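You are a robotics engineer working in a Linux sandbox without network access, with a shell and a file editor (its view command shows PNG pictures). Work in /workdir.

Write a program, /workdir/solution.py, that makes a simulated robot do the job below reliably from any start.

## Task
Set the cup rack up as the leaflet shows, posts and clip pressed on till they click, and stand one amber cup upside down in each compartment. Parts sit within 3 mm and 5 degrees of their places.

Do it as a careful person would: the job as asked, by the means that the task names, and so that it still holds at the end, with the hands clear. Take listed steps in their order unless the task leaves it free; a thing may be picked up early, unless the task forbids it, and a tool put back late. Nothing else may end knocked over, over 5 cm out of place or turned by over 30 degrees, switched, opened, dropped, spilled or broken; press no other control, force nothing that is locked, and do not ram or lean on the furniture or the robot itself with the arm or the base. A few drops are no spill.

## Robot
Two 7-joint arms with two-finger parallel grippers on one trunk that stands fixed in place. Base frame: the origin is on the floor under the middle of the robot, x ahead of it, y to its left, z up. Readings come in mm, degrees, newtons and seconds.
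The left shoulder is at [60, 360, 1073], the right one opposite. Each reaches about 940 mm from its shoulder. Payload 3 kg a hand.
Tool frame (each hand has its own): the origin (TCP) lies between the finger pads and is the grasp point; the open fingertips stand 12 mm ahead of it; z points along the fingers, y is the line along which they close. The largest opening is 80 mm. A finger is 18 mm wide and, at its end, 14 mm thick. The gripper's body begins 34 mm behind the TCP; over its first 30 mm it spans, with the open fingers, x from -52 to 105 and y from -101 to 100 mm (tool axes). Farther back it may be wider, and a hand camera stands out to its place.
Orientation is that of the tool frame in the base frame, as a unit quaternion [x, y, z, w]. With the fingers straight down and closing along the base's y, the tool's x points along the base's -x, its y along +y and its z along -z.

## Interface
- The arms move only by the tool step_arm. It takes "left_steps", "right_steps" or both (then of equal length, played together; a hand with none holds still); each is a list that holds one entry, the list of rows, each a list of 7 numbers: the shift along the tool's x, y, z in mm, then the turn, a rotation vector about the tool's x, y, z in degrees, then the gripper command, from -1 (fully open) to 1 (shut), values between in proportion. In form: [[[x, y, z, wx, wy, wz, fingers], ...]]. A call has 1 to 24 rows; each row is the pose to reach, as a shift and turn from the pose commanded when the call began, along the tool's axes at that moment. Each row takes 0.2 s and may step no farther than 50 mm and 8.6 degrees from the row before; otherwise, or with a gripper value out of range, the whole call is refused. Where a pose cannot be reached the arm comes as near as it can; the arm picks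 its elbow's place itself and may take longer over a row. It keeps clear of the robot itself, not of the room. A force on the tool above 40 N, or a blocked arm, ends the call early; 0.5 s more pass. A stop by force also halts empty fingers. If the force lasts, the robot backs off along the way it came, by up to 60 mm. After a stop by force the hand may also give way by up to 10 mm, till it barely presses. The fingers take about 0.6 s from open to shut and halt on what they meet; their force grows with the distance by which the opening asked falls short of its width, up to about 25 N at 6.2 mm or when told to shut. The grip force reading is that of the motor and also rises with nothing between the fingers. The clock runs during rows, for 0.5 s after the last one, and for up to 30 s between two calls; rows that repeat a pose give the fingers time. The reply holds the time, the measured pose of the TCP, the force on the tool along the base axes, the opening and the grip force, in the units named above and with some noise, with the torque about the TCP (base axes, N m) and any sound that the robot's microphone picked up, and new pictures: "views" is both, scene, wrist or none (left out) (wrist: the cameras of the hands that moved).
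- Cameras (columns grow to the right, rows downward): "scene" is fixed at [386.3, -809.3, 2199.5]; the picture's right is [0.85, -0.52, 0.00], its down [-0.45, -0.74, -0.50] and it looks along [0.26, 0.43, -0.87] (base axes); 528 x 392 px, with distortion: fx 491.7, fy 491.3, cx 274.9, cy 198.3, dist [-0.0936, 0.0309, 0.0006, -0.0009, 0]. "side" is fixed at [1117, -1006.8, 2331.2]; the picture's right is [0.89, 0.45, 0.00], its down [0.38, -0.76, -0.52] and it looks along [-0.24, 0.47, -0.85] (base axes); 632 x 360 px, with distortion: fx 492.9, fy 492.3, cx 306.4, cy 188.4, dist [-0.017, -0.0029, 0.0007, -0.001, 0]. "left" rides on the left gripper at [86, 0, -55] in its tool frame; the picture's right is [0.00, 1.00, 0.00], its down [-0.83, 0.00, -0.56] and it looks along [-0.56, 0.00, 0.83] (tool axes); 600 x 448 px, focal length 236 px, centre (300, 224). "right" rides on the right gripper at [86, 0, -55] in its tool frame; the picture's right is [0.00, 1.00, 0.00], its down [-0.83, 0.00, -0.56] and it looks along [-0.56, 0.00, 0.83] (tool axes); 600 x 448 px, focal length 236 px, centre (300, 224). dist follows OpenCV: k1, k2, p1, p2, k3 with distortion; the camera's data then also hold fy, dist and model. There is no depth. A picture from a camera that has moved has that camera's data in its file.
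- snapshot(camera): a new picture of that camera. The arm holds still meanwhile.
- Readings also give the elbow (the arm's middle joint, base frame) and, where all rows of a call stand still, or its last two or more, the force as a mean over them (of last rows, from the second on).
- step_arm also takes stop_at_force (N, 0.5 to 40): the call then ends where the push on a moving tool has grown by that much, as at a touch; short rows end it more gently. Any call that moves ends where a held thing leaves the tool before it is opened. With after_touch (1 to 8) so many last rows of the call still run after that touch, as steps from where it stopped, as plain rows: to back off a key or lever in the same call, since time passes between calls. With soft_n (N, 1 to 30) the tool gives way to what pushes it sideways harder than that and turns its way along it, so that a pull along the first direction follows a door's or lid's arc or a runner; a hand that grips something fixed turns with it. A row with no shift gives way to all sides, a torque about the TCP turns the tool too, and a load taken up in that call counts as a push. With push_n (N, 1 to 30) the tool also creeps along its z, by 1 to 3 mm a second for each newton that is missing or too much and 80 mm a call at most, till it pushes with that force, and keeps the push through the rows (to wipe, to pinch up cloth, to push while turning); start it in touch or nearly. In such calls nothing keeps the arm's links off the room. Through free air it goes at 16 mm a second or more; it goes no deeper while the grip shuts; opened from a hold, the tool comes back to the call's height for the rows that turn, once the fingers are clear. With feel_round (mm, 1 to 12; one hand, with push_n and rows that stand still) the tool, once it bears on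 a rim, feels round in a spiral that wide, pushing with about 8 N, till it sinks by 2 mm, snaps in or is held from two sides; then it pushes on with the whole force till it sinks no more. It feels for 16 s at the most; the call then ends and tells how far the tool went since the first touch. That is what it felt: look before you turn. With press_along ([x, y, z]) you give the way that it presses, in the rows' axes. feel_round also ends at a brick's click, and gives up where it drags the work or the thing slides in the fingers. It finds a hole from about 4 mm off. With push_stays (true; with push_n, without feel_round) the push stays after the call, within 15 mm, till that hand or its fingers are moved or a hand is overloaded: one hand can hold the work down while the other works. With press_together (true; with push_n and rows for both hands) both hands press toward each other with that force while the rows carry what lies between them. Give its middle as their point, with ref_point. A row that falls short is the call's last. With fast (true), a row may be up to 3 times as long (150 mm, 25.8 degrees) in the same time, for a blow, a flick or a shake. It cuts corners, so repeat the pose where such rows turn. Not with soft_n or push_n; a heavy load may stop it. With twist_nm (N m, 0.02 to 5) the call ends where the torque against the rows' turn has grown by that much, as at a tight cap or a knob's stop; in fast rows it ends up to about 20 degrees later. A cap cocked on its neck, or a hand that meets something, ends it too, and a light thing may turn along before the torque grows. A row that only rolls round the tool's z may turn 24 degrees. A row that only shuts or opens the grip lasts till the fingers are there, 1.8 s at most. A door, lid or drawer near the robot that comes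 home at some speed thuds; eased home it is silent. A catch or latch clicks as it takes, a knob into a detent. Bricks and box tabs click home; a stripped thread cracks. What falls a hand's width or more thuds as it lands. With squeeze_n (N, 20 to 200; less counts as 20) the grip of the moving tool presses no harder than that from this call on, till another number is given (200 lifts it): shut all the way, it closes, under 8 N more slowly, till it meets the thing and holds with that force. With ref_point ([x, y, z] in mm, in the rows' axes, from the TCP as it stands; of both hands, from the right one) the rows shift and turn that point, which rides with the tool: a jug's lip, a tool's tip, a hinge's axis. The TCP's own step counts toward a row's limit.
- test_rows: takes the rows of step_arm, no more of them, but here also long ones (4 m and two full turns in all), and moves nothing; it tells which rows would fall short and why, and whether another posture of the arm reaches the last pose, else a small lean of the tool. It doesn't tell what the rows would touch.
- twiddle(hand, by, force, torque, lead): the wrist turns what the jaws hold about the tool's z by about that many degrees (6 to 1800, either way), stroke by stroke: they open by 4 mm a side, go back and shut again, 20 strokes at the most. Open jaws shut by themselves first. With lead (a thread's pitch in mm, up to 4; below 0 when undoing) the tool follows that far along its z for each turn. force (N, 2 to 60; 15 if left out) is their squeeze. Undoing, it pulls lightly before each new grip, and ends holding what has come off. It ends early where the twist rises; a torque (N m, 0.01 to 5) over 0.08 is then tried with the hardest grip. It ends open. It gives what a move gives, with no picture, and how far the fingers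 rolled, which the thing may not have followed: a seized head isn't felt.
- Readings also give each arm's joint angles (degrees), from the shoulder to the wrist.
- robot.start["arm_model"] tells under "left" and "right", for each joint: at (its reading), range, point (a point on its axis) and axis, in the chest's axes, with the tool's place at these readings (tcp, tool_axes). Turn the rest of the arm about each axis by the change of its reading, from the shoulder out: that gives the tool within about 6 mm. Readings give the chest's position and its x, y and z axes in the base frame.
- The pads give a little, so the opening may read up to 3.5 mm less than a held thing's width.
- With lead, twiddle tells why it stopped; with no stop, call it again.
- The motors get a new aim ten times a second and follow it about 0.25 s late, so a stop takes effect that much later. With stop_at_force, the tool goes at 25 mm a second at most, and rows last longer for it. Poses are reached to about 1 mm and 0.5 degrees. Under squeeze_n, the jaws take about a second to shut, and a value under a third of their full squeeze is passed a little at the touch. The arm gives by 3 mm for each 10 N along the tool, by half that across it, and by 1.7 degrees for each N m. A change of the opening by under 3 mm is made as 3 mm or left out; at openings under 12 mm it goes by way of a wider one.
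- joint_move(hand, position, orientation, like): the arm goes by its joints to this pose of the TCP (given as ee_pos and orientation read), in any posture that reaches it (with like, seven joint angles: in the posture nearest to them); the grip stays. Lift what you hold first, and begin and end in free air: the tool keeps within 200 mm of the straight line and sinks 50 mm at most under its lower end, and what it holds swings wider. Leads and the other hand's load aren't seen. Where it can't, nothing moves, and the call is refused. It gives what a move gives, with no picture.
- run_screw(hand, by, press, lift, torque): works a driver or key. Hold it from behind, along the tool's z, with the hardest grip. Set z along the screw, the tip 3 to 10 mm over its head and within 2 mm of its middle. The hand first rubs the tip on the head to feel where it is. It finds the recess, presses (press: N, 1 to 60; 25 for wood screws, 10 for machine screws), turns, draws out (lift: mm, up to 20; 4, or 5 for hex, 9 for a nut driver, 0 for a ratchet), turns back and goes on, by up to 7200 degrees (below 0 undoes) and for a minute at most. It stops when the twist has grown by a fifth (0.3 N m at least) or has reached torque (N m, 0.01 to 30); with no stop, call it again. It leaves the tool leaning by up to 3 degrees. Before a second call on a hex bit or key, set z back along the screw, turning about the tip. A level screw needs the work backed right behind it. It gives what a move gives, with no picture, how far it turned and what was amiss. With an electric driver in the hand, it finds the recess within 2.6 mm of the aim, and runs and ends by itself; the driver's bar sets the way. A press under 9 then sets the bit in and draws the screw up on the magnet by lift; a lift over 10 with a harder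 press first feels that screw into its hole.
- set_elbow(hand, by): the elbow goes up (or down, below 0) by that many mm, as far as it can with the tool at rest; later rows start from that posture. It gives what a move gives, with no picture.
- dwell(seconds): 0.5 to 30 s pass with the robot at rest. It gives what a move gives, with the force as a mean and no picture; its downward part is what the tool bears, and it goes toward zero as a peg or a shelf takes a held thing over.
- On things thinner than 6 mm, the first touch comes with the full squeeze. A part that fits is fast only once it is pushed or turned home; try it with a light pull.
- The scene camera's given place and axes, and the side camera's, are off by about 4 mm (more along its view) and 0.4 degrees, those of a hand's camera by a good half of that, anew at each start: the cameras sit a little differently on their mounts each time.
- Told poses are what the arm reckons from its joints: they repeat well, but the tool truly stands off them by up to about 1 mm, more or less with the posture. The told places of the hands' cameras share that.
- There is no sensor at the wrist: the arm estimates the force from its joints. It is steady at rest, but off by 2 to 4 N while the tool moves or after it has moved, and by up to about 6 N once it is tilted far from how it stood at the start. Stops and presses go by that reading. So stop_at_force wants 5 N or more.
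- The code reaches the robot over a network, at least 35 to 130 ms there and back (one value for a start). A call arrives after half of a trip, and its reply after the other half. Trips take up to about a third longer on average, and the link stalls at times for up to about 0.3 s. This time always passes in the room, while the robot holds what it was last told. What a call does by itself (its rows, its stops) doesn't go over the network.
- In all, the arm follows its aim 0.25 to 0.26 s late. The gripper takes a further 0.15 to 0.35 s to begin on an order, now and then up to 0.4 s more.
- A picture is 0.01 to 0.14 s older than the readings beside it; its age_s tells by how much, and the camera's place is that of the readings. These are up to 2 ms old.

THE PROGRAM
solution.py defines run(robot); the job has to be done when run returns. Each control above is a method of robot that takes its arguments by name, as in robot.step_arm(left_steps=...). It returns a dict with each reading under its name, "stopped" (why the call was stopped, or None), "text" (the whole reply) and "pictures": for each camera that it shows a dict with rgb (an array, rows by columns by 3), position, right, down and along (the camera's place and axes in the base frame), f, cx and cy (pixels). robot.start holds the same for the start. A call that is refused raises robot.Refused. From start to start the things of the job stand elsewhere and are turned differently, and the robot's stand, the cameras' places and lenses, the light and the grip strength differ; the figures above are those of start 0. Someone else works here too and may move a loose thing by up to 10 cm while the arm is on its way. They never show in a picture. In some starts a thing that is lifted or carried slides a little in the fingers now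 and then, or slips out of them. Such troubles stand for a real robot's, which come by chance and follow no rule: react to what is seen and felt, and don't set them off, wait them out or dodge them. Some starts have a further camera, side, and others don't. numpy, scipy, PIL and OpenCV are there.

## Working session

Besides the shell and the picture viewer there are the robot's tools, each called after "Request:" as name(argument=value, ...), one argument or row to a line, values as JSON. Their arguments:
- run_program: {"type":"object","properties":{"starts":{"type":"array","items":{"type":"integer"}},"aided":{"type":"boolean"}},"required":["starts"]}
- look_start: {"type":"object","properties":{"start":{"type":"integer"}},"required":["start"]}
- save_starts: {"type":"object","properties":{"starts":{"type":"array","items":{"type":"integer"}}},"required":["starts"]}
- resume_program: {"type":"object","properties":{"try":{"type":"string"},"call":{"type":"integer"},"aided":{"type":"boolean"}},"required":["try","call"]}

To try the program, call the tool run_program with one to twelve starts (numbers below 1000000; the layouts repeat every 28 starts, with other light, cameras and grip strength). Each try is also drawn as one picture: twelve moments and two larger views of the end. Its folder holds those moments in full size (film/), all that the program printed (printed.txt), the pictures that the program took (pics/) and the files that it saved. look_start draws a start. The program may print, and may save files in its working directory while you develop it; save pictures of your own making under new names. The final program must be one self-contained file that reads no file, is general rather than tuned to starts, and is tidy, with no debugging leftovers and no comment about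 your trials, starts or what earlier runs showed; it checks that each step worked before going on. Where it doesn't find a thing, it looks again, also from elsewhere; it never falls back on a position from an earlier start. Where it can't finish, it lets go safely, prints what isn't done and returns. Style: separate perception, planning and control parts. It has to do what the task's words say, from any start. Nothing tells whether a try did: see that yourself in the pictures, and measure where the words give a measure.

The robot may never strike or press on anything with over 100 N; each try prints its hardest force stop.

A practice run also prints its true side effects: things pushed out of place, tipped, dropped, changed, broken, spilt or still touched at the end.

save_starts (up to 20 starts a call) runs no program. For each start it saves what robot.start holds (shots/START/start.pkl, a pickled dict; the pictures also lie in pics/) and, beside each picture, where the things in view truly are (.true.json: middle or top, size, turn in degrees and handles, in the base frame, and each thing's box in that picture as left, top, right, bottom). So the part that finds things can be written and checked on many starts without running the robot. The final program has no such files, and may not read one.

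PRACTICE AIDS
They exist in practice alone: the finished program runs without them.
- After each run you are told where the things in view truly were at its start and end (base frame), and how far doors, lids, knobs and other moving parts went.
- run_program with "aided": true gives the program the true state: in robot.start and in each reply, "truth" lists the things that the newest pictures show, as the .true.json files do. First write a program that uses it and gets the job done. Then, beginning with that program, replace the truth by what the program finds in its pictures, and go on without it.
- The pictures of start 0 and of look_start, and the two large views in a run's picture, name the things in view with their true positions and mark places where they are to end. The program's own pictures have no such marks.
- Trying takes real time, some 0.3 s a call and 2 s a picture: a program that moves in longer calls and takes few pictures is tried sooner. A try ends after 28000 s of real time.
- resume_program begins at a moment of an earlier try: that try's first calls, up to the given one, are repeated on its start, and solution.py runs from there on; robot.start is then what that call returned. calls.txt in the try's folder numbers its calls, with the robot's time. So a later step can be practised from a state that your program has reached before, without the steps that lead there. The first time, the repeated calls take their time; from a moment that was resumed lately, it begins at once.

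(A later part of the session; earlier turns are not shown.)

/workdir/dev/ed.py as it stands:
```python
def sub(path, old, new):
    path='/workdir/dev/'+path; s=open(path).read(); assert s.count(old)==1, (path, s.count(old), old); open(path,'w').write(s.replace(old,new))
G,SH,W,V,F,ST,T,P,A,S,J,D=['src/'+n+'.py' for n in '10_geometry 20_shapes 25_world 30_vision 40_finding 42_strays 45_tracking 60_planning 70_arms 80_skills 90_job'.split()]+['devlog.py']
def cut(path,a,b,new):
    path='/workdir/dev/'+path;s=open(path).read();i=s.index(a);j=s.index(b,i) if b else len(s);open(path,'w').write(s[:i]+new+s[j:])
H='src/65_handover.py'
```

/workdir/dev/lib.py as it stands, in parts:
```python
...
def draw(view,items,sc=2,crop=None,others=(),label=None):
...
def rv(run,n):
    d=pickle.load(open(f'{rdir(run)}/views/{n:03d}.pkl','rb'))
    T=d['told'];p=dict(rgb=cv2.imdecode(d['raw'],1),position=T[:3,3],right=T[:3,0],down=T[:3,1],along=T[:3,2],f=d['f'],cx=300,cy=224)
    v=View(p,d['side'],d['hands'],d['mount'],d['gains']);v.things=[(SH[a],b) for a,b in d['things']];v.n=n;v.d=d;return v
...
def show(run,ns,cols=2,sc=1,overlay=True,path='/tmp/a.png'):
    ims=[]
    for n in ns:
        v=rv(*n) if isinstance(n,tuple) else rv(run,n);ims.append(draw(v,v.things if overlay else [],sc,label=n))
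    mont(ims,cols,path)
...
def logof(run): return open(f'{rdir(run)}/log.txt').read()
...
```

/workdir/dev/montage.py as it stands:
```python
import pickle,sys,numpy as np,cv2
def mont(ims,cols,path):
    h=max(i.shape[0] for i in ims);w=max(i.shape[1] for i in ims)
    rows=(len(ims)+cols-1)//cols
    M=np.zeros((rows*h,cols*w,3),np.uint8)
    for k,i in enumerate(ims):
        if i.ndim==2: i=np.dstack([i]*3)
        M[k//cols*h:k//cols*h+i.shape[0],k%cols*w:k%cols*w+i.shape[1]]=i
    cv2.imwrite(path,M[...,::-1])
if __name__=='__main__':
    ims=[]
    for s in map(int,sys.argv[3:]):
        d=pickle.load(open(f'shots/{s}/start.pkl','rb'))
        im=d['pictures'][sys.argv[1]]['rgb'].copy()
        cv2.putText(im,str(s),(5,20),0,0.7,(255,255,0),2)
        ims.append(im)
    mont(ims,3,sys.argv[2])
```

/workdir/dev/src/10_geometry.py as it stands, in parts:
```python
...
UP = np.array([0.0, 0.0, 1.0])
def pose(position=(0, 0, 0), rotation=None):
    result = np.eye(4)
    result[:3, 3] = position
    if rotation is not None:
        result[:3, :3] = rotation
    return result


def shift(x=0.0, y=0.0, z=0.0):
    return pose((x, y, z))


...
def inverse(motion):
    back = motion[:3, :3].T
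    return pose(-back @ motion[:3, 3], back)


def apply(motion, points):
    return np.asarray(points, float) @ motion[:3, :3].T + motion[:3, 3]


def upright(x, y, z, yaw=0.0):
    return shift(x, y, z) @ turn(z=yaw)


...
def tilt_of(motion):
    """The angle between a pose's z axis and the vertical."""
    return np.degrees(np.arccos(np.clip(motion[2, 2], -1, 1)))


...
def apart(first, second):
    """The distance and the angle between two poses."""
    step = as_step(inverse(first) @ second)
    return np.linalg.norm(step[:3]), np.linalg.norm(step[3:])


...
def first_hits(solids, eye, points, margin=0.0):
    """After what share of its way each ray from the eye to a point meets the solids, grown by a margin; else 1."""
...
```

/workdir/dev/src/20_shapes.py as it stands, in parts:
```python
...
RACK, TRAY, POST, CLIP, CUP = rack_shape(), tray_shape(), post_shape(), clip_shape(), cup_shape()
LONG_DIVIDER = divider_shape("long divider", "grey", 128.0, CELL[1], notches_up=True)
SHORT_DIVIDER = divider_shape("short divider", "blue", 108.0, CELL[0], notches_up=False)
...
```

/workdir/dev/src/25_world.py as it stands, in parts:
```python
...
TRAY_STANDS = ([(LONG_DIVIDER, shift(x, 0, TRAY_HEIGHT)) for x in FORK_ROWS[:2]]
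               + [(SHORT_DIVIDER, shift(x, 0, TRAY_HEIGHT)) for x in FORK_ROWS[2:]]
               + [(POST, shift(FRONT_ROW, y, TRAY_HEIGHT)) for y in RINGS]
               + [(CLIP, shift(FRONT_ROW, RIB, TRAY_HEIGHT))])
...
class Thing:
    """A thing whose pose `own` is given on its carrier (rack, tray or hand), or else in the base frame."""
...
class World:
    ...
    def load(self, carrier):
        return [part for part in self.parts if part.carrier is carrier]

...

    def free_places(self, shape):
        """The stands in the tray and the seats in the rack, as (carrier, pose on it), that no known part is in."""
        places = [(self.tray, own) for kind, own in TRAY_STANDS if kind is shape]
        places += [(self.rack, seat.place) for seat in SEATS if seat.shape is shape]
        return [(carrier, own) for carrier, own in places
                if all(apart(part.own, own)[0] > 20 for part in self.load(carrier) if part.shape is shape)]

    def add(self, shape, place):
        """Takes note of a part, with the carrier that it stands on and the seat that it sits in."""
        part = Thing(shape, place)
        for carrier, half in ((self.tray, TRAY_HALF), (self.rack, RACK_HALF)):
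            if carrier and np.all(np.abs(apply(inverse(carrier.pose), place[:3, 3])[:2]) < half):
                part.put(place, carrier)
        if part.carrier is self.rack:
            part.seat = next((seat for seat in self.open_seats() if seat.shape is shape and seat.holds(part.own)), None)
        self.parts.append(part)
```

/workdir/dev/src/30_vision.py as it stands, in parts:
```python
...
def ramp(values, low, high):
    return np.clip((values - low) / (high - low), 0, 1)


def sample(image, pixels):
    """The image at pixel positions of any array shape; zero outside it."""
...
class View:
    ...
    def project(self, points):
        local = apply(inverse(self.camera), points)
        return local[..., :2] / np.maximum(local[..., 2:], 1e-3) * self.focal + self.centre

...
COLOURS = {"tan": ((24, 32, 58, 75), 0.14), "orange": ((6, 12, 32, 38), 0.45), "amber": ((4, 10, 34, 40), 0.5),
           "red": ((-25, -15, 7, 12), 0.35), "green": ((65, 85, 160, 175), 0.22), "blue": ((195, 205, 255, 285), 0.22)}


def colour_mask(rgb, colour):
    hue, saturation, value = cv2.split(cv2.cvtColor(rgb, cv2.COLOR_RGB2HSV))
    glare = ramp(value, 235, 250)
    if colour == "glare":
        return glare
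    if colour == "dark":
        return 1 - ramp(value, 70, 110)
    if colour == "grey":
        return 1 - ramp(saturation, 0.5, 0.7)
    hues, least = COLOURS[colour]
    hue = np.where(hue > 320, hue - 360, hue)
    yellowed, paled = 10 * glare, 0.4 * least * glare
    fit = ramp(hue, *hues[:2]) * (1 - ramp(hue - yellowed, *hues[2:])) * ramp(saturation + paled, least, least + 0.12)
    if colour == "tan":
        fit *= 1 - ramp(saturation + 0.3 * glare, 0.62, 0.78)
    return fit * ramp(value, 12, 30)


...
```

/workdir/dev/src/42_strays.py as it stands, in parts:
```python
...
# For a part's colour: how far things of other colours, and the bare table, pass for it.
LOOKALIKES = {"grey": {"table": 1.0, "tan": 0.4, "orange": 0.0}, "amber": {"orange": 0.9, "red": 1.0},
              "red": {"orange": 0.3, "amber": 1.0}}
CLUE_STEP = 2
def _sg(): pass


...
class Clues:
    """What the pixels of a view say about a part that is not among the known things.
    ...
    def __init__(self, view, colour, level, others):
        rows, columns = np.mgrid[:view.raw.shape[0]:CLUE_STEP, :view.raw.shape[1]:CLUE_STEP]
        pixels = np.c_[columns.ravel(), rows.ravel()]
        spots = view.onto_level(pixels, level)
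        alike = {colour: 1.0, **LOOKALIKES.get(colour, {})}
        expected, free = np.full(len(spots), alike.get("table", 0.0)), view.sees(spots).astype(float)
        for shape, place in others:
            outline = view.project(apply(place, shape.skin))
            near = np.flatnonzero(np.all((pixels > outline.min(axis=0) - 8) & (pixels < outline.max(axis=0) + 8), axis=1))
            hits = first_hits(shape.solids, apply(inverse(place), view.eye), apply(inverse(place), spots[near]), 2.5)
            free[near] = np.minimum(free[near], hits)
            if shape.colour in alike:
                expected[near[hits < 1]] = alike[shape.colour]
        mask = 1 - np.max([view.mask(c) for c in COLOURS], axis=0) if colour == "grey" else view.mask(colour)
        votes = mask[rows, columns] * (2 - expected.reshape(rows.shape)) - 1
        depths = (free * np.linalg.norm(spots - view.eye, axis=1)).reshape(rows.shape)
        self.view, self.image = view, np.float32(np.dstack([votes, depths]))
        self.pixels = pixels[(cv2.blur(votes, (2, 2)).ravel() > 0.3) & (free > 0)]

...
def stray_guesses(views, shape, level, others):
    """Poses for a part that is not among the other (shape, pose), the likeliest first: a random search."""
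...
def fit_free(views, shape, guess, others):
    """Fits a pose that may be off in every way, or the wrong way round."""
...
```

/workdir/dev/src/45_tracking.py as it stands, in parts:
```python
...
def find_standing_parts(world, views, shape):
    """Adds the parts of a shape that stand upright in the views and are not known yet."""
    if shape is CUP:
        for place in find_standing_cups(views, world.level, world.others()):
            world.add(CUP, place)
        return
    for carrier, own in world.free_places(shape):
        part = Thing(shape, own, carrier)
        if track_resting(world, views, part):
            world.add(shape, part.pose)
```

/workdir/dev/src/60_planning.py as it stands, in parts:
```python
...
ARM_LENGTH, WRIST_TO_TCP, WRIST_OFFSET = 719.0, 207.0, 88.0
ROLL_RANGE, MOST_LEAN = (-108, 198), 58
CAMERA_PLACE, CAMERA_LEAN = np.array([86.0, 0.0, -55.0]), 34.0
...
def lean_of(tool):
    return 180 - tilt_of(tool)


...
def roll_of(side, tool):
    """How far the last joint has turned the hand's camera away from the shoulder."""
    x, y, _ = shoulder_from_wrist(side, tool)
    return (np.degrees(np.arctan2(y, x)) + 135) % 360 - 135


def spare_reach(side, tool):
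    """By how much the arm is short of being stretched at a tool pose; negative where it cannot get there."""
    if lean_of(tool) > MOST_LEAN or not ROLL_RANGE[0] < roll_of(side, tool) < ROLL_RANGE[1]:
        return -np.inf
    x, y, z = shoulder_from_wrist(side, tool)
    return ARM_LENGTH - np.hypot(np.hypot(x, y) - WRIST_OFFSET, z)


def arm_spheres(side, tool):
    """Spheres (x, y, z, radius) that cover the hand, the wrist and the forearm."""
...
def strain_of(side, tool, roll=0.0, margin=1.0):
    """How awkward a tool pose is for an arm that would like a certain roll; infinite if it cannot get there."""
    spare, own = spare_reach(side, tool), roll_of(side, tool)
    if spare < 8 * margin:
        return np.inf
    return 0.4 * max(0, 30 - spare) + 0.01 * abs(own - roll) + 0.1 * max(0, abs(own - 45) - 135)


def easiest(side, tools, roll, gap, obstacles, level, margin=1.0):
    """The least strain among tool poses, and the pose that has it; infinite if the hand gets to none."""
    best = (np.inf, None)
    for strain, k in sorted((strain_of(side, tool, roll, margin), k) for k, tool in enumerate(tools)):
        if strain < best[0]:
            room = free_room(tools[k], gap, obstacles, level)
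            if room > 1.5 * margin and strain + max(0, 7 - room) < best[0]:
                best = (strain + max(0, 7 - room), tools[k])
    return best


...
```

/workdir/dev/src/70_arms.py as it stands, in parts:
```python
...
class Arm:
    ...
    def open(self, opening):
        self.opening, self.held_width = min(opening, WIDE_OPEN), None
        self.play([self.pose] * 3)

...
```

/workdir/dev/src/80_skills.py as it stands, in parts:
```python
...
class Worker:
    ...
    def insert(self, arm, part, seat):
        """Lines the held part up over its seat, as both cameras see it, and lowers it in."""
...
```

```bash
cd /workdir/dev; cat > lg.sh <<'E'
#!/bin/bash
# lg.sh RUN START NTH_DROP LINES : condensed log after a drop
awk -v n=$3 '/DROP now/{k++} k>=n' ../runs/0$1_start$2/log.txt | grep -vE "look . |overviews/stand_by|stand_by/go|/park|plan none" | sed -E 's/ +/ /g; s/\[ /[/g; s/ \]/]/g; s/ d \[[^]]*\]//; s/ w[0-9]+ / /' | cut -c1-${5:-200} | head -n $4
E
chmod +x lg.sh; ./lg.sh 12 28 1 32; echo; ./lg.sh 12 31 1 50 330| grep -v "ok cup\|ok post"
```

```text
DROP now
#39 t81 attempt/go R [697.4 52.8 858.] g 0.0 F [0.3 -1.1 0.3] 
TROUBLE the load slipped in the right hand
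== looking again
#40 t82 back_off/open R [697.4 52.8 858.1] g 0.0 F [0.6 -0.8 0.3] 
#41 t84 back_off/open R [697.4 52.8 858.] g 12.0 F [0.4 -0.8 0.3] 
#42 t85 back_off/rise R [697.4 52.5 905.2] g 12.0 F [0.3 -1.1 0.] 
 ok rack [694.4 -121.9 740.6] 0.2 s 0.72 1962 c 0.99 0.98
 ok cup [695.2 -421.3 750.8] 0.0 s 0.32 78 c 0.92 0.69
 ok cup [774. -420.8 750.3] 0.0 s 0.39 144 c 0.92 0.88
 ok cup [693.9 -336.7 750.6] 0.0 s 0.34 269 c 0.76 1.0
 ok cup [854.7 -336.5 749.3] 0.0 s 0.43 178 c 0.93 0.94
 ok cup [854.5 -420.7 749.7] 0.0 s 0.4 154 c 0.98 0.75
 ok cup [774.2 -336.3 750.2] 0.0 s 0.37 308 c 0.95 1.0
 ok post [618.7 146. 749.2] -0.8 s 0.53 91 c 0.94 1.0
 ok clip [618. 81.8 749.4] -0.9 s 0.4 128 c 0.7 1.0
 NO long divider [684.4 182.6 749.2] -1.2 s 0.13 529 c 0.51 0.97
 ok long divider [730.7 -123.6 747.] 0.2 s 0.31 805 c 1.0 1.0
 sits far long divider [-0.2 -1.9 0.6] [0. -0. -0.]
 ok long divider [657.7 -120.6 746.4] 0.2 s 0.21 571 c 1.0 1.0
 sits near long divider [-0.4 1.4 -0.3] [-0. -0. 0.]
 ok tray [721.6 182.6 740.4] -1.1 s 0.36 3343 c 0.92 0.71
 ok long divider [735.4 182.2 748.9] -1.2 s 0.43 852 c 0.98 1.0
 ok short divider [779.7 181.5 748.3] -1.2 s 0.41 640 c 0.57 1.0
 ok short divider [827.7 180.4 748.1] -1.2 s 0.44 640 c 0.59 1.0
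 ok post [620.7 146.8 748.5] -1.1 s 0.43 181 c 0.71 1.0
 ok post [621.8 196.6 748.5] -1.1 s 0.4 182 c 0.7 1.0
 ok post [622.7 246.6 748.5] -1.1 s 0.47 182 c 0.9 1.0
 ok post [623.9 296.5 748.6] -1.1 s 0.46 183 c 0.88 1.0
 ok clip [620.1 81.9 748.2] -0.9 s 0.25 247 c 0.6 1.0
 ok cup [693.4 -420.6 750.6] 0.0 s 0.45 304 c 0.87 1.0
 ok cup [773.4 -420.5 750.2] 0.0 s 0.39 307 c 1.0 1.0

DROP now
#72 t152 attempt/go L [745. 69.1 857.6] g 0.0 F [1.7 -1.2 -0.6] 
TROUBLE the load slipped in the left hand
== looking again
#73 t153 back_off/open L [745. 69.1 857.6] g 0.0 F [1.7 -1.4 -0.4] 
#74 t155 back_off/open L [745. 69.1 857.6] g 12.0 F [1.9 -1.5 -0.4] 
#75 t156 back_off/rise L [745.5 69.2 906.7] g 12.0 F [-0.6 -1.6 -0.6] 
 ok rack [696.2 -122.1 741.] -0.3 s 0.55 3426 c 0.85 1.0
 ok clip [626.5 92.9 748.5] 2.1 s 0.39 143 c 0.67 1.0
 NO short divider [779.9 201. 748.3] 1.9 s 0.06 569 c 0.08 1.0
 NO short divider [696.5 -164.6 747.1] 89.6 s 0.09 527 c 0.0 0.88
 NO short divider [697.5 -78.7 746.9] 89.7 s 0.08 523 c 0.0 0.88
 ok tray [720.2 198.5 740.1] 2.1 s 0.33 2066 c 0.94 0.74
 ok short divider [827. 202.7 747.6] 2.1 s 0.27 640 c 0.53 1.0
 ok clip [625.1 92.5 748.5] 1.9 s 0.22 247 c 0.7 1.0
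 NO short divider [782.8 200.1 748.3] 1.7 s 0.05 768 c 0.14 1.0
 NO short divider [694.6 -169.3 747.3] 89.6 s 0.07 305 c 0.0 0.72
 NO short divider [694.4 -83.3 747.] 89.7 s 0.08 505 c 0.0 0.72
 NO short divider [778.2 200.7 748.1] 2.1 s 0.0 0 c 0.0 0.0
 NO short divider [696.3 -161.2 747.1] 89.9 s 0.1 522 c 0.0 0.75
 NO short divider [694.9 -76. 747.] 89.9 s 0.07 434 c 0.0 0.65
 guesses short divider [78, 80, 82, 84, 86, 88] [759.5 70.5 768.8] t28 [7.5] [760.9 82.4 771.7] t27 [5.8] [753.9 36.9 765.8] t27 [4.0] cpu 3.15
 guesses short divider [90, 92, 95, 97] [761.3 151. 803.2] t22 [12.7] [767. 134.7 765.] t3 [11.0] [754.7 107.2 778.7] t5 [7.7] cpu 2.16
 ok short divider [756.2 113.1 796.1] -14.3 s 0.41 1137 c 0.58 0.95
 rescue left [758. 112.6 787.3] lean 11.93 w 4.0 15 (0, 0, 0) cpu 0.7
#98 t217 take/go L [748.2 115. 837.7] g 19.0 F [0. 0. 0.4] 
 ok tray [720.9 199.1 740.4] 2.0 s 0.43 650 c 0.93 0.24
 ok short divider [757.2 113.7 795.7] -14.3 s 0.64 245 c 0.97 0.9
#100 t221 lower_fingers/feel L [759.9 113.3 782.8] g 19.0 F [-0.3 -1.3 0.] 
#101 t223 grip/open L [759.9 113.6 782.7] g 3.9 F [1.5 -0.3 -0.2] 
#102 t224 fetch/rise L [759.7 113.5 808.] g 3.9 F [0. 0.8 -0.4] 
```

```bash
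cd /workdir/dev; grep -n -A9 "^#102 " ../runs/012_start31/log.txt | cut -c1-420 | grep -v TEXT; cat > x.py <<E
from lib import *
v=rv((12,31),97);print([(t['name'],t['centre'],t['tilt'],t['yaw']) for t in v.d['truth'] if 'short' in t['name']])
ns=lambda s,side:[int(n) for n in re.findall(r'#(\d+) look '+side,logof((12,s)).split('DROP now')[1])]
show(None,[((12,31),90),((12,31),97),((12,28),ns(28,'L')[0]),((12,30),ns(30,'L')[1])],2,1,False)
E
python3 x.py
```

```text
198:#102 t224 w333 fetch/rise L [759.7 113.5 808. ] g 3.9 F [ 0.   0.8 -0.4]  
199-#103 t228 w341 hand_over/park R [ 470.2 -430.6  991.2] g 58.5 F [-0.9  1.2 -0.1]  
200-#104 t234 w352 hand_over/go L [767.5 118.7 857.5] g 3.9 F [ 0.2 -1.6  0.1]  
201-#105 t238 w361 hand_over/go L [772.  121.3 882. ] g 3.9 F [-2.7  0.6  0.4]   left hand out of reach, approached as far as the arm can: row 16 (row 16: joint 7 at its end (1 is at the shoulder); short by 2.0 mm and 7.0 degrees)
202-TROUBLE the left arm fell short
204-== looking again
205-#106 t239 w362 back_off/open L [771.8 121.4 881.9] g 3.9 F [-2.8  0.6  1.5]  
206-#107 t240 w364 back_off/rise L [771.7 121.5 889.9] g 3.9 F [-2.3  0.5  0.5]   left hand out of reach, approached as far as the arm can: row 2 (row 2: joint 7 at its end (1 is at the shoulder); short by 4.0 mm and 0.0 degrees)
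207-TROUBLE the left arm fell short
[('short divider', [763.0, 134.0, 770.0], 0, -104.0), ('short divider', [827.0, 203.0, 770.0], 0, -88.0)]
```

View /tmp/a.png

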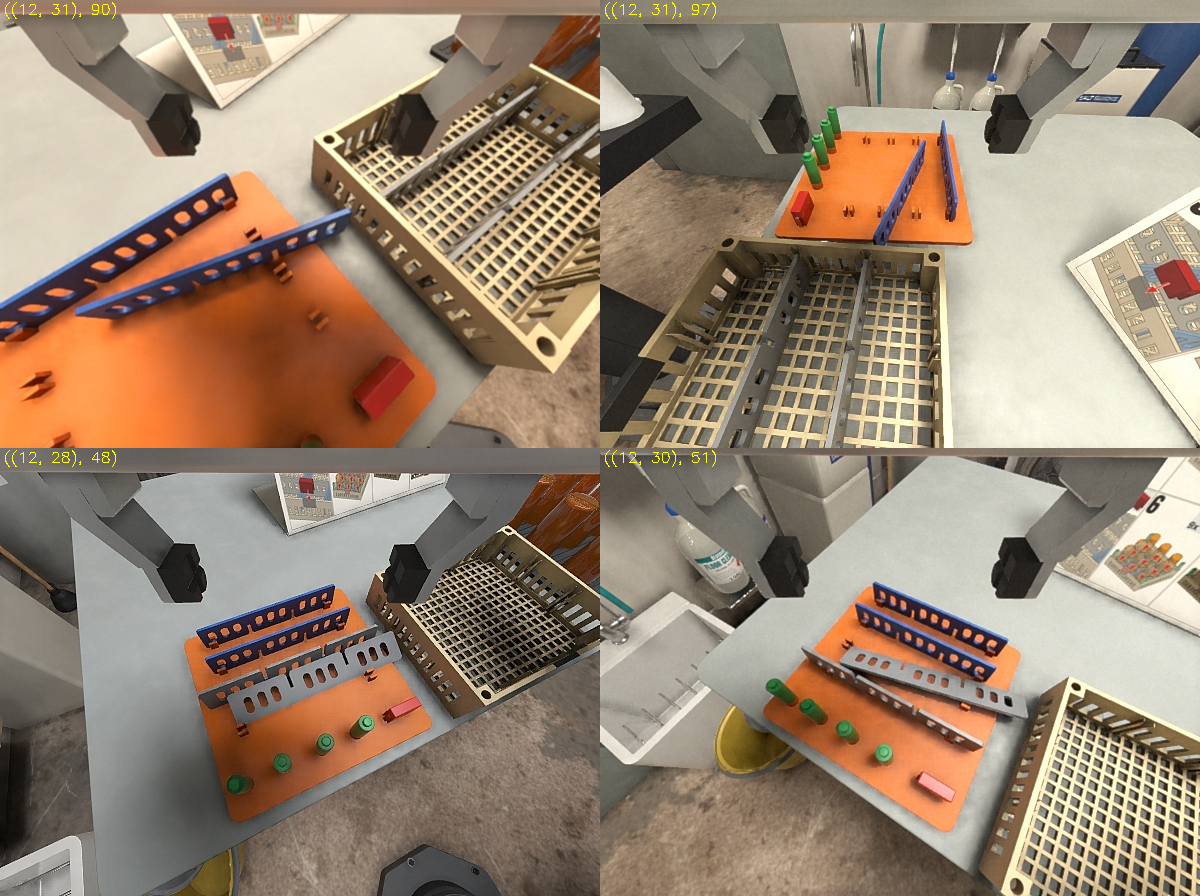

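```bash
cd /workdir/dev; F="ok cup|ok rack|ok tray|NO post.* c 0.0|NO clip.* c 0.0|back_off|looking again|short div"; ./lg.sh 12 28 2 200 | grep -vE "$F|ok clip" | awk '/^== .*post/{exit} {print}' | grep -A100 guesses; ./lg.sh 12 28 3 200 | grep -E "DROP|guesses|rescue|attempt/go" | head -5;  ./lg.sh 12 29 1 900 | grep -E "DROP n|guesses|rescue|TROUBLE|==.*(post|clip|divider)|thud" | awk '!s[substr($0,1,22)]++ || /DROP/' | head -34; grep -m1 TEXT ../runs/012_start31/log.txt | grep -oE "left_(orientation|joint angles|elbow)[^]]*]"
```

```text
 guesses post [101, 103, 105, 107, 109, 111] [709.7 -20.6 755.3] t78 [26.0] [705.3 -33.7 763.8] t44 [23.2] [700.2 -26. 779.9] t44 [19.5] cpu 3.34
 guesses post [113, 115, 118, 120] [708. -23.3 758.1] t104 [27.2] [702.9 -28.7 773.3] t49 [18.9] cpu 2.24
 ok post [713.4 6.5 755.4] -6.9 s 0.31 317 c 1.0 1.0
 rescue none cpu 6.27
 plan right cost 7.34 lean 23.8 roll 2.4 8.31 spare 41.31 129.02 cpu 0.05
#121 t259 take/go R [677.9 195.4 844.8] g 32.9 F [1.1 -1.8 0.2] 
 ok post [681.7 195.2 748.7] -0.9 s 0.44 89 c 1.0 1.0
#123 t263 lower_fingers/feel R [681. 194.3 798.3] g 32.9 F [1. -0.9 -1.4] 
#124 t264 grip/open R [681. 194.3 798.4] g 17.6 F [1.4 -0.8 -1.1] 
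#125 t266 fetch/rise R [680.8 194.2 823.4] g 17.6 F [1.1 -0.8 -0.3] 
DROP now
#163 t343 attempt/go L [668.6 251.3 865.5] g 0.0 F [-2.1 -1.5 -0.9] 
 guesses post [168, 170, 172, 174, 176, 178] [695.4 271.3 759.1] t74 [19.6] [693.5 257.5 780.6] t32 [9.5] cpu 3.21
 guesses post [180, 182, 185, 187] [697. 268.8 758.7] t76 [27.3] [692.2 263.9 769.3] t46 [13.2] [688.4 257.6 781.4] t33 [4.8] cpu 2.08
 rescue none cpu 5.78
DROP now
#71 t143 attempt/go L [761.5 163.8 896.9] g 0.0 F [0.3 1.1 -0.4] HEARD thud 
TROUBLE the load slipped in the left hand
== right short divider
== left short divider
== far right post
== far left post
DROP now
 guesses post [151, 153, 155, 157, 159, 161] [742.4 161. 781.6] t8 [3.0] cpu 3.11
 guesses post [163, 165, 168, 170] [748.5 157.2 779.6] t21 [2.2] cpu 2.01
TROUBLE the post is not where it was
 guesses post [176, 178, 180, 182, 184, 186] [741.2 158.5 783.9] t4 [6.9] cpu 3.27
 guesses post [188, 190, 193, 195] [745.3 157.8 788.5] t22 [2.1] [739.2 157.1 799.1] t19 [1.4] cpu 2.13
 rescue none cpu 49.46
 rescue none cpu 48.38
== near left post
DROP now
 guesses post [228, 230, 232, 234, 236, 238] [735.5 318.1 779.] t16 [23.9] [732.2 309.5 794.1] t5 [17.6] [740.3 335.9 758.5] t63 [12.6] cpu 3.01
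 guesses post [240, 242, 245] [737.4 314.9 779.9] t13 [9.2] [747.8 314.4 757.8] t24 [0.9] cpu 1.48
 rescue none cpu 49.2
 rescue none cpu 47.34
TROUBLE no post is in sight and within reach
 rescue none cpu 46.57
 rescue none cpu 48.4
 rescue none cpu 48.03
 guesses post [303, 305, 307, 309, 311, 313] [741.1 158.8 783.2] t6 [2.8] cpu 3.12
 guesses post [315, 317, 320, 322] [748.2 157.6 780.4] t18 [2.5] cpu 1.99
== near right post
== clip
DROP now
#349 t918 attempt/go L [633.5 20.8 895.] g 0.0 F [0.3 2.6 1.1] HEARD thud 
 guesses clip [355, 357, 359, 361, 363, 365] [658.1 48.3 748.8] t92 [30.6] [658. 54.7 764.1] t119 [26.5] [1039.7 -7.6 829.5] t114 [6.3] cpu 3.12
 guesses clip [367, 369, 372, 374] [656.7 48.7 746.8] t91 [18.1] [655.5 51. 762.3] t101 [14.6] [1025.4 15.4 819.3] t114 [5.3] cpu 2.17
 rescue none cpu 3.7
left_orientation: [0.862, -0.398, 0.001, 0.314]
left_joint angles: [38.7, 74.0, -62.9, 57.1, 90.6, 99.5, 118.4]
left_elbow: [351.0, 221.1, 1124.0]
```

```bash
cd /workdir/dev; cat > x.py <<E
from lib import *
ims=[]
for s,ns,c in ((28,(113,118),(708,-23,758)),(28,(180,182),(697,268,758)),(29,(163,188),(745,158,780)),(29,(240,242),(737,315,780)),(29,(367,369),(657,48,748))):
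    for n in ns:
        v=rv((12,s),n);ims.append(draw(v,[t for t in v.things if t[0] is POST],2,(c,240,240),label=f'{s} {n}'))
    print([(t['centre'],t['tilt']) for t in v.d['truth'] if np.linalg.norm(np.array(t['centre'])-c)<40], [p[:3,3] for sh,p in v.things if np.linalg.norm(p[:3,3]-c)<60])
mont(ims[::2]+ims[1::2],5,'/tmp/a.png')
d=pickle.load(open('/workdir/shots/0/start.pkl','rb'))
for s in('left','right'): print(s,d['arm_model'][s])
E
python3 x.py
```

```text
[] [array([695.28, -79.33, 746.84])]
[([695.0, 272.0, 761.0], 100)] []
[] []
[([734.0, 312.0, 778.0], 0)] []
[] []
left {'at': [16.06, -5.33, 6.02, 135.79, 0.72, 49.53, 21.56], 'range': [[-164.0, 164.0], [-99.0, 99.0], [-164.0, 164.0], [6.0, 174.0], [-164.0, 164.0], [-33.0, 179.0], [-209.0, 119.0]], 'point': [[60.0, 360.0, 0.0], [60.0, 360.0, 0.0], [31.8, 368.1, 314.6], [107.9, 337.2, 322.3], [428.9, 209.1, 135.7], [428.9, 209.1, 135.7], [510.7, 176.8, 28.6]], 'axis': [[0.0, 0.0, -1.0], [0.2766, 0.961, 0.0], [0.0893, -0.0257, -0.9957], [0.3754, 0.9268, 0.0097], [-0.7072, 0.2797, 0.6493], [0.3678, 0.9299, 0.0001], [0.0003, -0.0002, 1.0]], 'slides': [False, False, False, False, False, False, False], 'tcp': [510.7, 176.8, -71.4], 'tool_axes': [[-1.0, 0.0004, 0.0003], [0.0004, 1.0, 0.0002], [-0.0003, 0.0002, -1.0]]}
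right {'at': [-3.28, -11.97, -0.23, 132.86, -0.06, 59.04, -3.49], 'range': [[-164.0, 164.0], [-99.0, 99.0], [-164.0, 164.0], [6.0, 174.0], [-164.0, 164.0], [-33.0, 179.0], [-209.0, 119.0]], 'point': [[60.0, -360.0, 0.0], [60.0, -360.0, 0.0], [-5.4, -356.3, 309.1], [75.1, -361.2, 326.2], [446.3, -383.8, 199.9], [446.3, -383.8, 199.9], [534.3, -389.2, 93.0]], 'axis': [[0.0, 0.0, 1.0], [0.0572, 0.9984, 0.0], [-0.207, 0.0119, 0.9783], [0.0611, 0.9981, 0.0008], [0.8565, -0.052, -0.5134], [0.0606, 0.9982, 0.0], [0.0011, -0.0001, -1.0]], 'slides': [False, False, False, False, False, False, False], 'tcp': [534.4, -389.2, -7.0], 'tool_axes': [[-1.0, -0.0002, -0.0011], [-0.0002, 1.0, -0.0001], [0.0011, -0.0001, -1.0]]}
```

View /tmp/a.png

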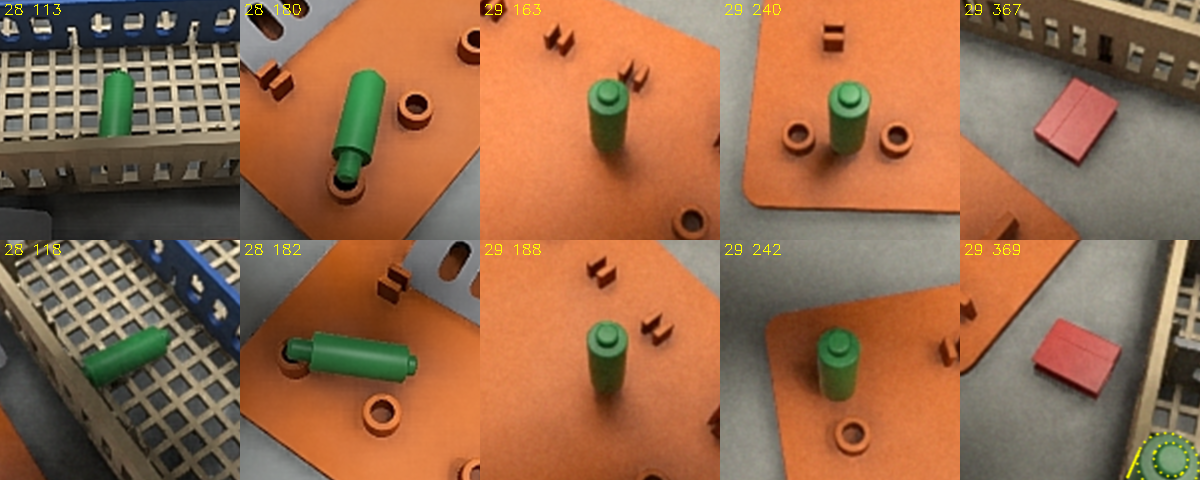

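```bash
cd /workdir/dev; cat > x.py <<E
from lib import *
T=pose((772,121.3,882),Rotation.from_quat([0.862, -0.398, 0.001, 0.314]).as_matrix());S=arm_spheres('left',T);d=apply(inverse(T),S[-1,:3])-apply(inverse(T),S[-6,:3])
print(roll_of('left',T),lean_of(T),S[-1],np.degrees(np.arctan2(d[1],d[0])))
for run,n,P,sh,pts in (((12,29),163,shift(742,160,748.5),POST,[(0,0,z) for z in(5,15,25,35,45)]),((12,29),242,shift(734,312,748.5),POST,[(0,0,z) for z in(5,15,25,35,45)]),((12,31),90,upright(763,134,748.5,-14),SHORT_DIVIDER,[(0,9.5,z) for z in(3,10,20,30,40)]),((12,31),92,upright(763,134,748.5,-14),SHORT_DIVIDER,[(0,9.5,z) for z in(3,10,20,30,40)])):
    v=rv(run,n);print(n,*[x for x in sample(cv2.cvtColor(v.rgb,cv2.COLOR_RGB2HSV),np.rint(v.project(apply(P,pts))))])
ims=[]
for s,ns,col in ((29,(163,242),'green'),(31,(90,92),'blue'),(28,(48,50),'grey'),(30,(49,51),'grey')):
    for n in ns:
        v=rv((12,s),n);c=Clues(v,col,740.5,[t for t in v.things if not(t[0] is LONG_DIVIDER and t[1][1,3]<0)]);w=c.image[...,0]
        ims.append(np.uint8(v.raw[::2,::2]*.4+np.dstack([0*w,w.clip(0,1),1-abs(w)])*150)[::-1,::-1].copy())
mont(ims,4,'/tmp/a.png')
E
python3 x.py
```

```text
141.65562998231314 36.60025003180661 [ 399.37  307.15 1172.67   85.  ] 131.81317264804397
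163 [48.36  0.74 62.55] [56.41  0.68 59.76] [66.15  0.65 55.5 ] [71.75  0.6  59.12] [132.28   0.31 142.99]
242 [66.47  0.56 71.39] [76.74  0.62 76.87] [87.98  0.59 77.36] [130.61   0.46 131.62] [126.23   0.67  69.03]
90 [272.7    0.29  49.05] [265.19   0.29  56.06] [253.04   0.33  62.9 ] [244.05   0.33  69.88] [223.92   0.57 131.3 ]
92 [229.65   0.39 142.21] [235.88   0.48  79.12] [265.15   0.34  71.47] [231.6    0.47 128.87] [223.71   0.6  164.87]
```

View /tmp/a.png

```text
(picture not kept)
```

```bash
cd /workdir/dev; cat > /tmp/e.py <<'E'
import sys;sys.path.insert(0,'/workdir/dev')
from ed import *
sub(P,"ROLL_RANGE, MOST_LEAN = (-108, 198), 58",'MIDDLE_ROLL, MOST_ROLL, MOST_LEAN = {"left": -45, "right": 45}, 153, 58')
sub(P,"    return (np.degrees(np.arctan2(y, x)) + 135) % 360 - 135\n","""    return (np.degrees(np.arctan2(y, x)) - MIDDLE_ROLL[side] + 180) % 360 - 180 + MIDDLE_ROLL[side]


def spare_roll(side, tool):
    \"\"\"How far the last joint is from its ends; the more the hand leans, the more that depends on the elbow.\"\"\"
    return MOST_ROLL - 0.7 * lean_of(tool) - abs(roll_of(side, tool) - MIDDLE_ROLL[side])
""")
sub(P,"not ROLL_RANGE[0] < roll_of(side, tool) < ROLL_RANGE[1]","spare_roll(side, tool) < 0")
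cut(P,"    spare, own = spare_reach","def easiest","""    spare = spare_reach(side, tool)
    if spare < 8 * margin:
        return np.inf
    return 0.4 * max(0, 30 - spare) + 0.01 * abs(roll_of(side, tool) - roll) + 0.1 * max(0, 18 - spare_roll(side, tool))


""")
sub(V,'''"blue": ((195, 205, 255, 285), 0.22)}
''','''"blue": ((195, 205, 255, 285), 0.22)}
# How far the glow of the tray moves the hue of a shaded side.
GLOW = {"green": -22, "blue": 22}
''')
sub(V,'''    fit = ramp(hue, *hues[:2]) * (1 - ramp(hue - yellowed, *hues[2:])) * ramp(saturation + paled, least, least + 0.12)
''','''    glow = GLOW.get(colour, 0) * (1 - ramp(value, 80, 110))
    fit = ramp(hue - np.minimum(glow, 0), *hues[:2]) * (1 - ramp(hue - np.maximum(glow, yellowed), *hues[2:]))
    fit *= ramp(saturation + paled, least, least + 0.12)
''')
sub(ST,'''            hits = first_hits(shape.solids, apply(inverse(place), view.eye), apply(inverse(place), spots[near]), 2.5)
''','''            halo = 2.5 * alike.get(shape.colour, 0)
            hits = first_hits(shape.solids, apply(inverse(place), view.eye), apply(inverse(place), spots[near]), halo)
''')
sub(ST,'"orange": 0.0}, "amber": {"orange": 0.9, "red": 1.0},\n              "red"','"orange": 0.0, "blue": 0.6, "red": 0.6},\n              "amber": {"orange": 0.9, "red": 1.0}, "red"')
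cut(W,"    def free_places","    def add(",'''    def free_stands(self, shape):
        """The stands in the tray that no known part is in."""
        taken = [part.own for part in self.load(self.tray) if part.shape is shape]
        return [own for kind, own in TRAY_STANDS if kind is shape and all(apart(own, other)[0] > 20 for other in taken)]

''')
sub(T,'''    for carrier, own in world.free_places(shape):
        part = Thing(shape, own, carrier)''','''    for own in world.free_stands(shape):
        part = Thing(shape, own, world.tray)''')
E
python3 /tmp/e.py; cat > t9.py <<'E'
from lib import *
import lib
CASES=[((12,31),(90,92,95,97),SHORT_DIVIDER),((12,28),(48,50),LONG_DIVIDER),((12,30),(49,51),LONG_DIVIDER),((12,28),(113,115,118,120),POST),((12,28),(180,182,185,187),POST),((12,29),(163,165,168,170),POST),((12,29),(188,190,193,195),POST),((12,29),(240,242,245),POST),((12,29),(367,369,372,374),CLIP)]
def case(k):
    run,ns,sh=CASES[k];vs=[rv(run,n) for n in ns];oth=[t for t in vs[0].things if not(run[1] in(28,30) and t[0] is LONG_DIVIDER and t[1][1,3]<0)]
    return vs,sh,vs[0].d['level'],oth
mid=lambda P,sh:apply(P,sh.height/2*UP)
if __name__=='__main__':
  np.set_printoptions(precision=0)
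  for k in map(int,sys.argv[1:]):
    vs,sh,lv,oth=case(k);G=stray_guesses(vs,sh,lv,oth)[:3];R=[fit_free(vs,sh,g,oth) for g in G]
    print(k,sh.name,[(t['centre'],t['tilt']) for t in vs[-1].d['truth'] if np.linalg.norm(t['centre']-mid(G[0],sh))<45][:1])
    for g,s,(P,f) in zip(G,lib._sg.scores,R): print(f'   {mid(g,sh)} t{tilt_of(g):.0f} [{s:.0f}] > {mid(P,sh)} t{tilt_of(P):.0f} s{f.support:.2f} {f.edges}')
E
python3 t9.py 0 1 2 3 4 5 6 7 8; python3 mock.py 0 14
```

```text
0 short divider [([763.0, 134.0, 770.0], 0)]
   [758. 133. 800.] t20 [16] > [758. 116. 792.] t23 s0.29 1124
   [763. 153. 801.] t21 [14] > [763. 134. 793.] t23 s0.28 1173
   [767. 137. 766.] t3 [12] > [762. 133. 774.] t1 s0.37 1342
1 long divider [([710.0, 155.0, 758.0], 64)]
   [709. 152. 754.] t65 [49] > [710. 154. 759.] t66 s0.74 624
   [702. 146. 765.] t24 [48] > [710. 154. 759.] t66 s0.74 623
   [699. 151. 781.] t64 [44] > [704. 150. 775.] t90 s0.36 856
2 long divider [([739.0, 157.0, 759.0], 116)]
   [740. 161. 753.] t67 [54] > [738. 157. 760.] t116 s0.63 864
   [736. 147. 770.] t66 [51] > [738. 157. 760.] t116 s0.64 864
   [749. 115. 756.] t72 [46] > [749. 110. 760.] t116 s0.38 773
3 post []
   [709. -24. 755.] t94 [29] > [710. -23. 755.] t90 s0.31 319
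4 post [([695.0, 272.0, 761.0], 100)]
   [697. 270. 758.] t78 [29] > [695. 271. 760.] t101 s0.50 360
   [694. 260. 769.] t30 [14] > [694. 254. 777.] t149 s0.24 326
   [687. 259. 784.] t34 [3] > [689. 261. 783.] t146 s0.16 328
5 post []
   [744. 157. 778.] t6 [12] > [741. 158. 778.] t1 s0.45 366
6 post []
   [743. 157. 781.] t10 [10] > [741. 158. 778.] t1 s0.45 366
7 post [([734.0, 312.0, 778.0], 0)]
   [736. 313. 777.] t6 [13] > [734. 312. 778.] t1 s0.45 273
   [744. 324. 760.] t43 [5] > [744. 324. 760.] t135 s0.15 182
8 clip []
   [658.  49. 746.] t90 [18] > [658.  50. 747.] t90 s0.51 449
   [651.  53. 760.] t84 [17] > [650.  55. 762.] t84 s0.17 571
   [1038.    6.  822.] t107 [4] > [1038.    4.  825.] t88 s0.48 31
The rack is set up and filled.
0 t 504 201 100 spare 16.2  cpu 8 R1 L-1 R12 L1 L9 L7 L8 R2 L5 L0 L3 L1 R2 R1 R1 R1 R1 R1 R4 R4 R4
The rack is set up and filled.
14 t 518 203 100 spare 18.8  cpu 8 R1 L-1 L15 L1 L9 L3 L7 R10 L5 L0 L3 L1 R2 R1 R1 R1 R1 R1 R4 R4 R4
```

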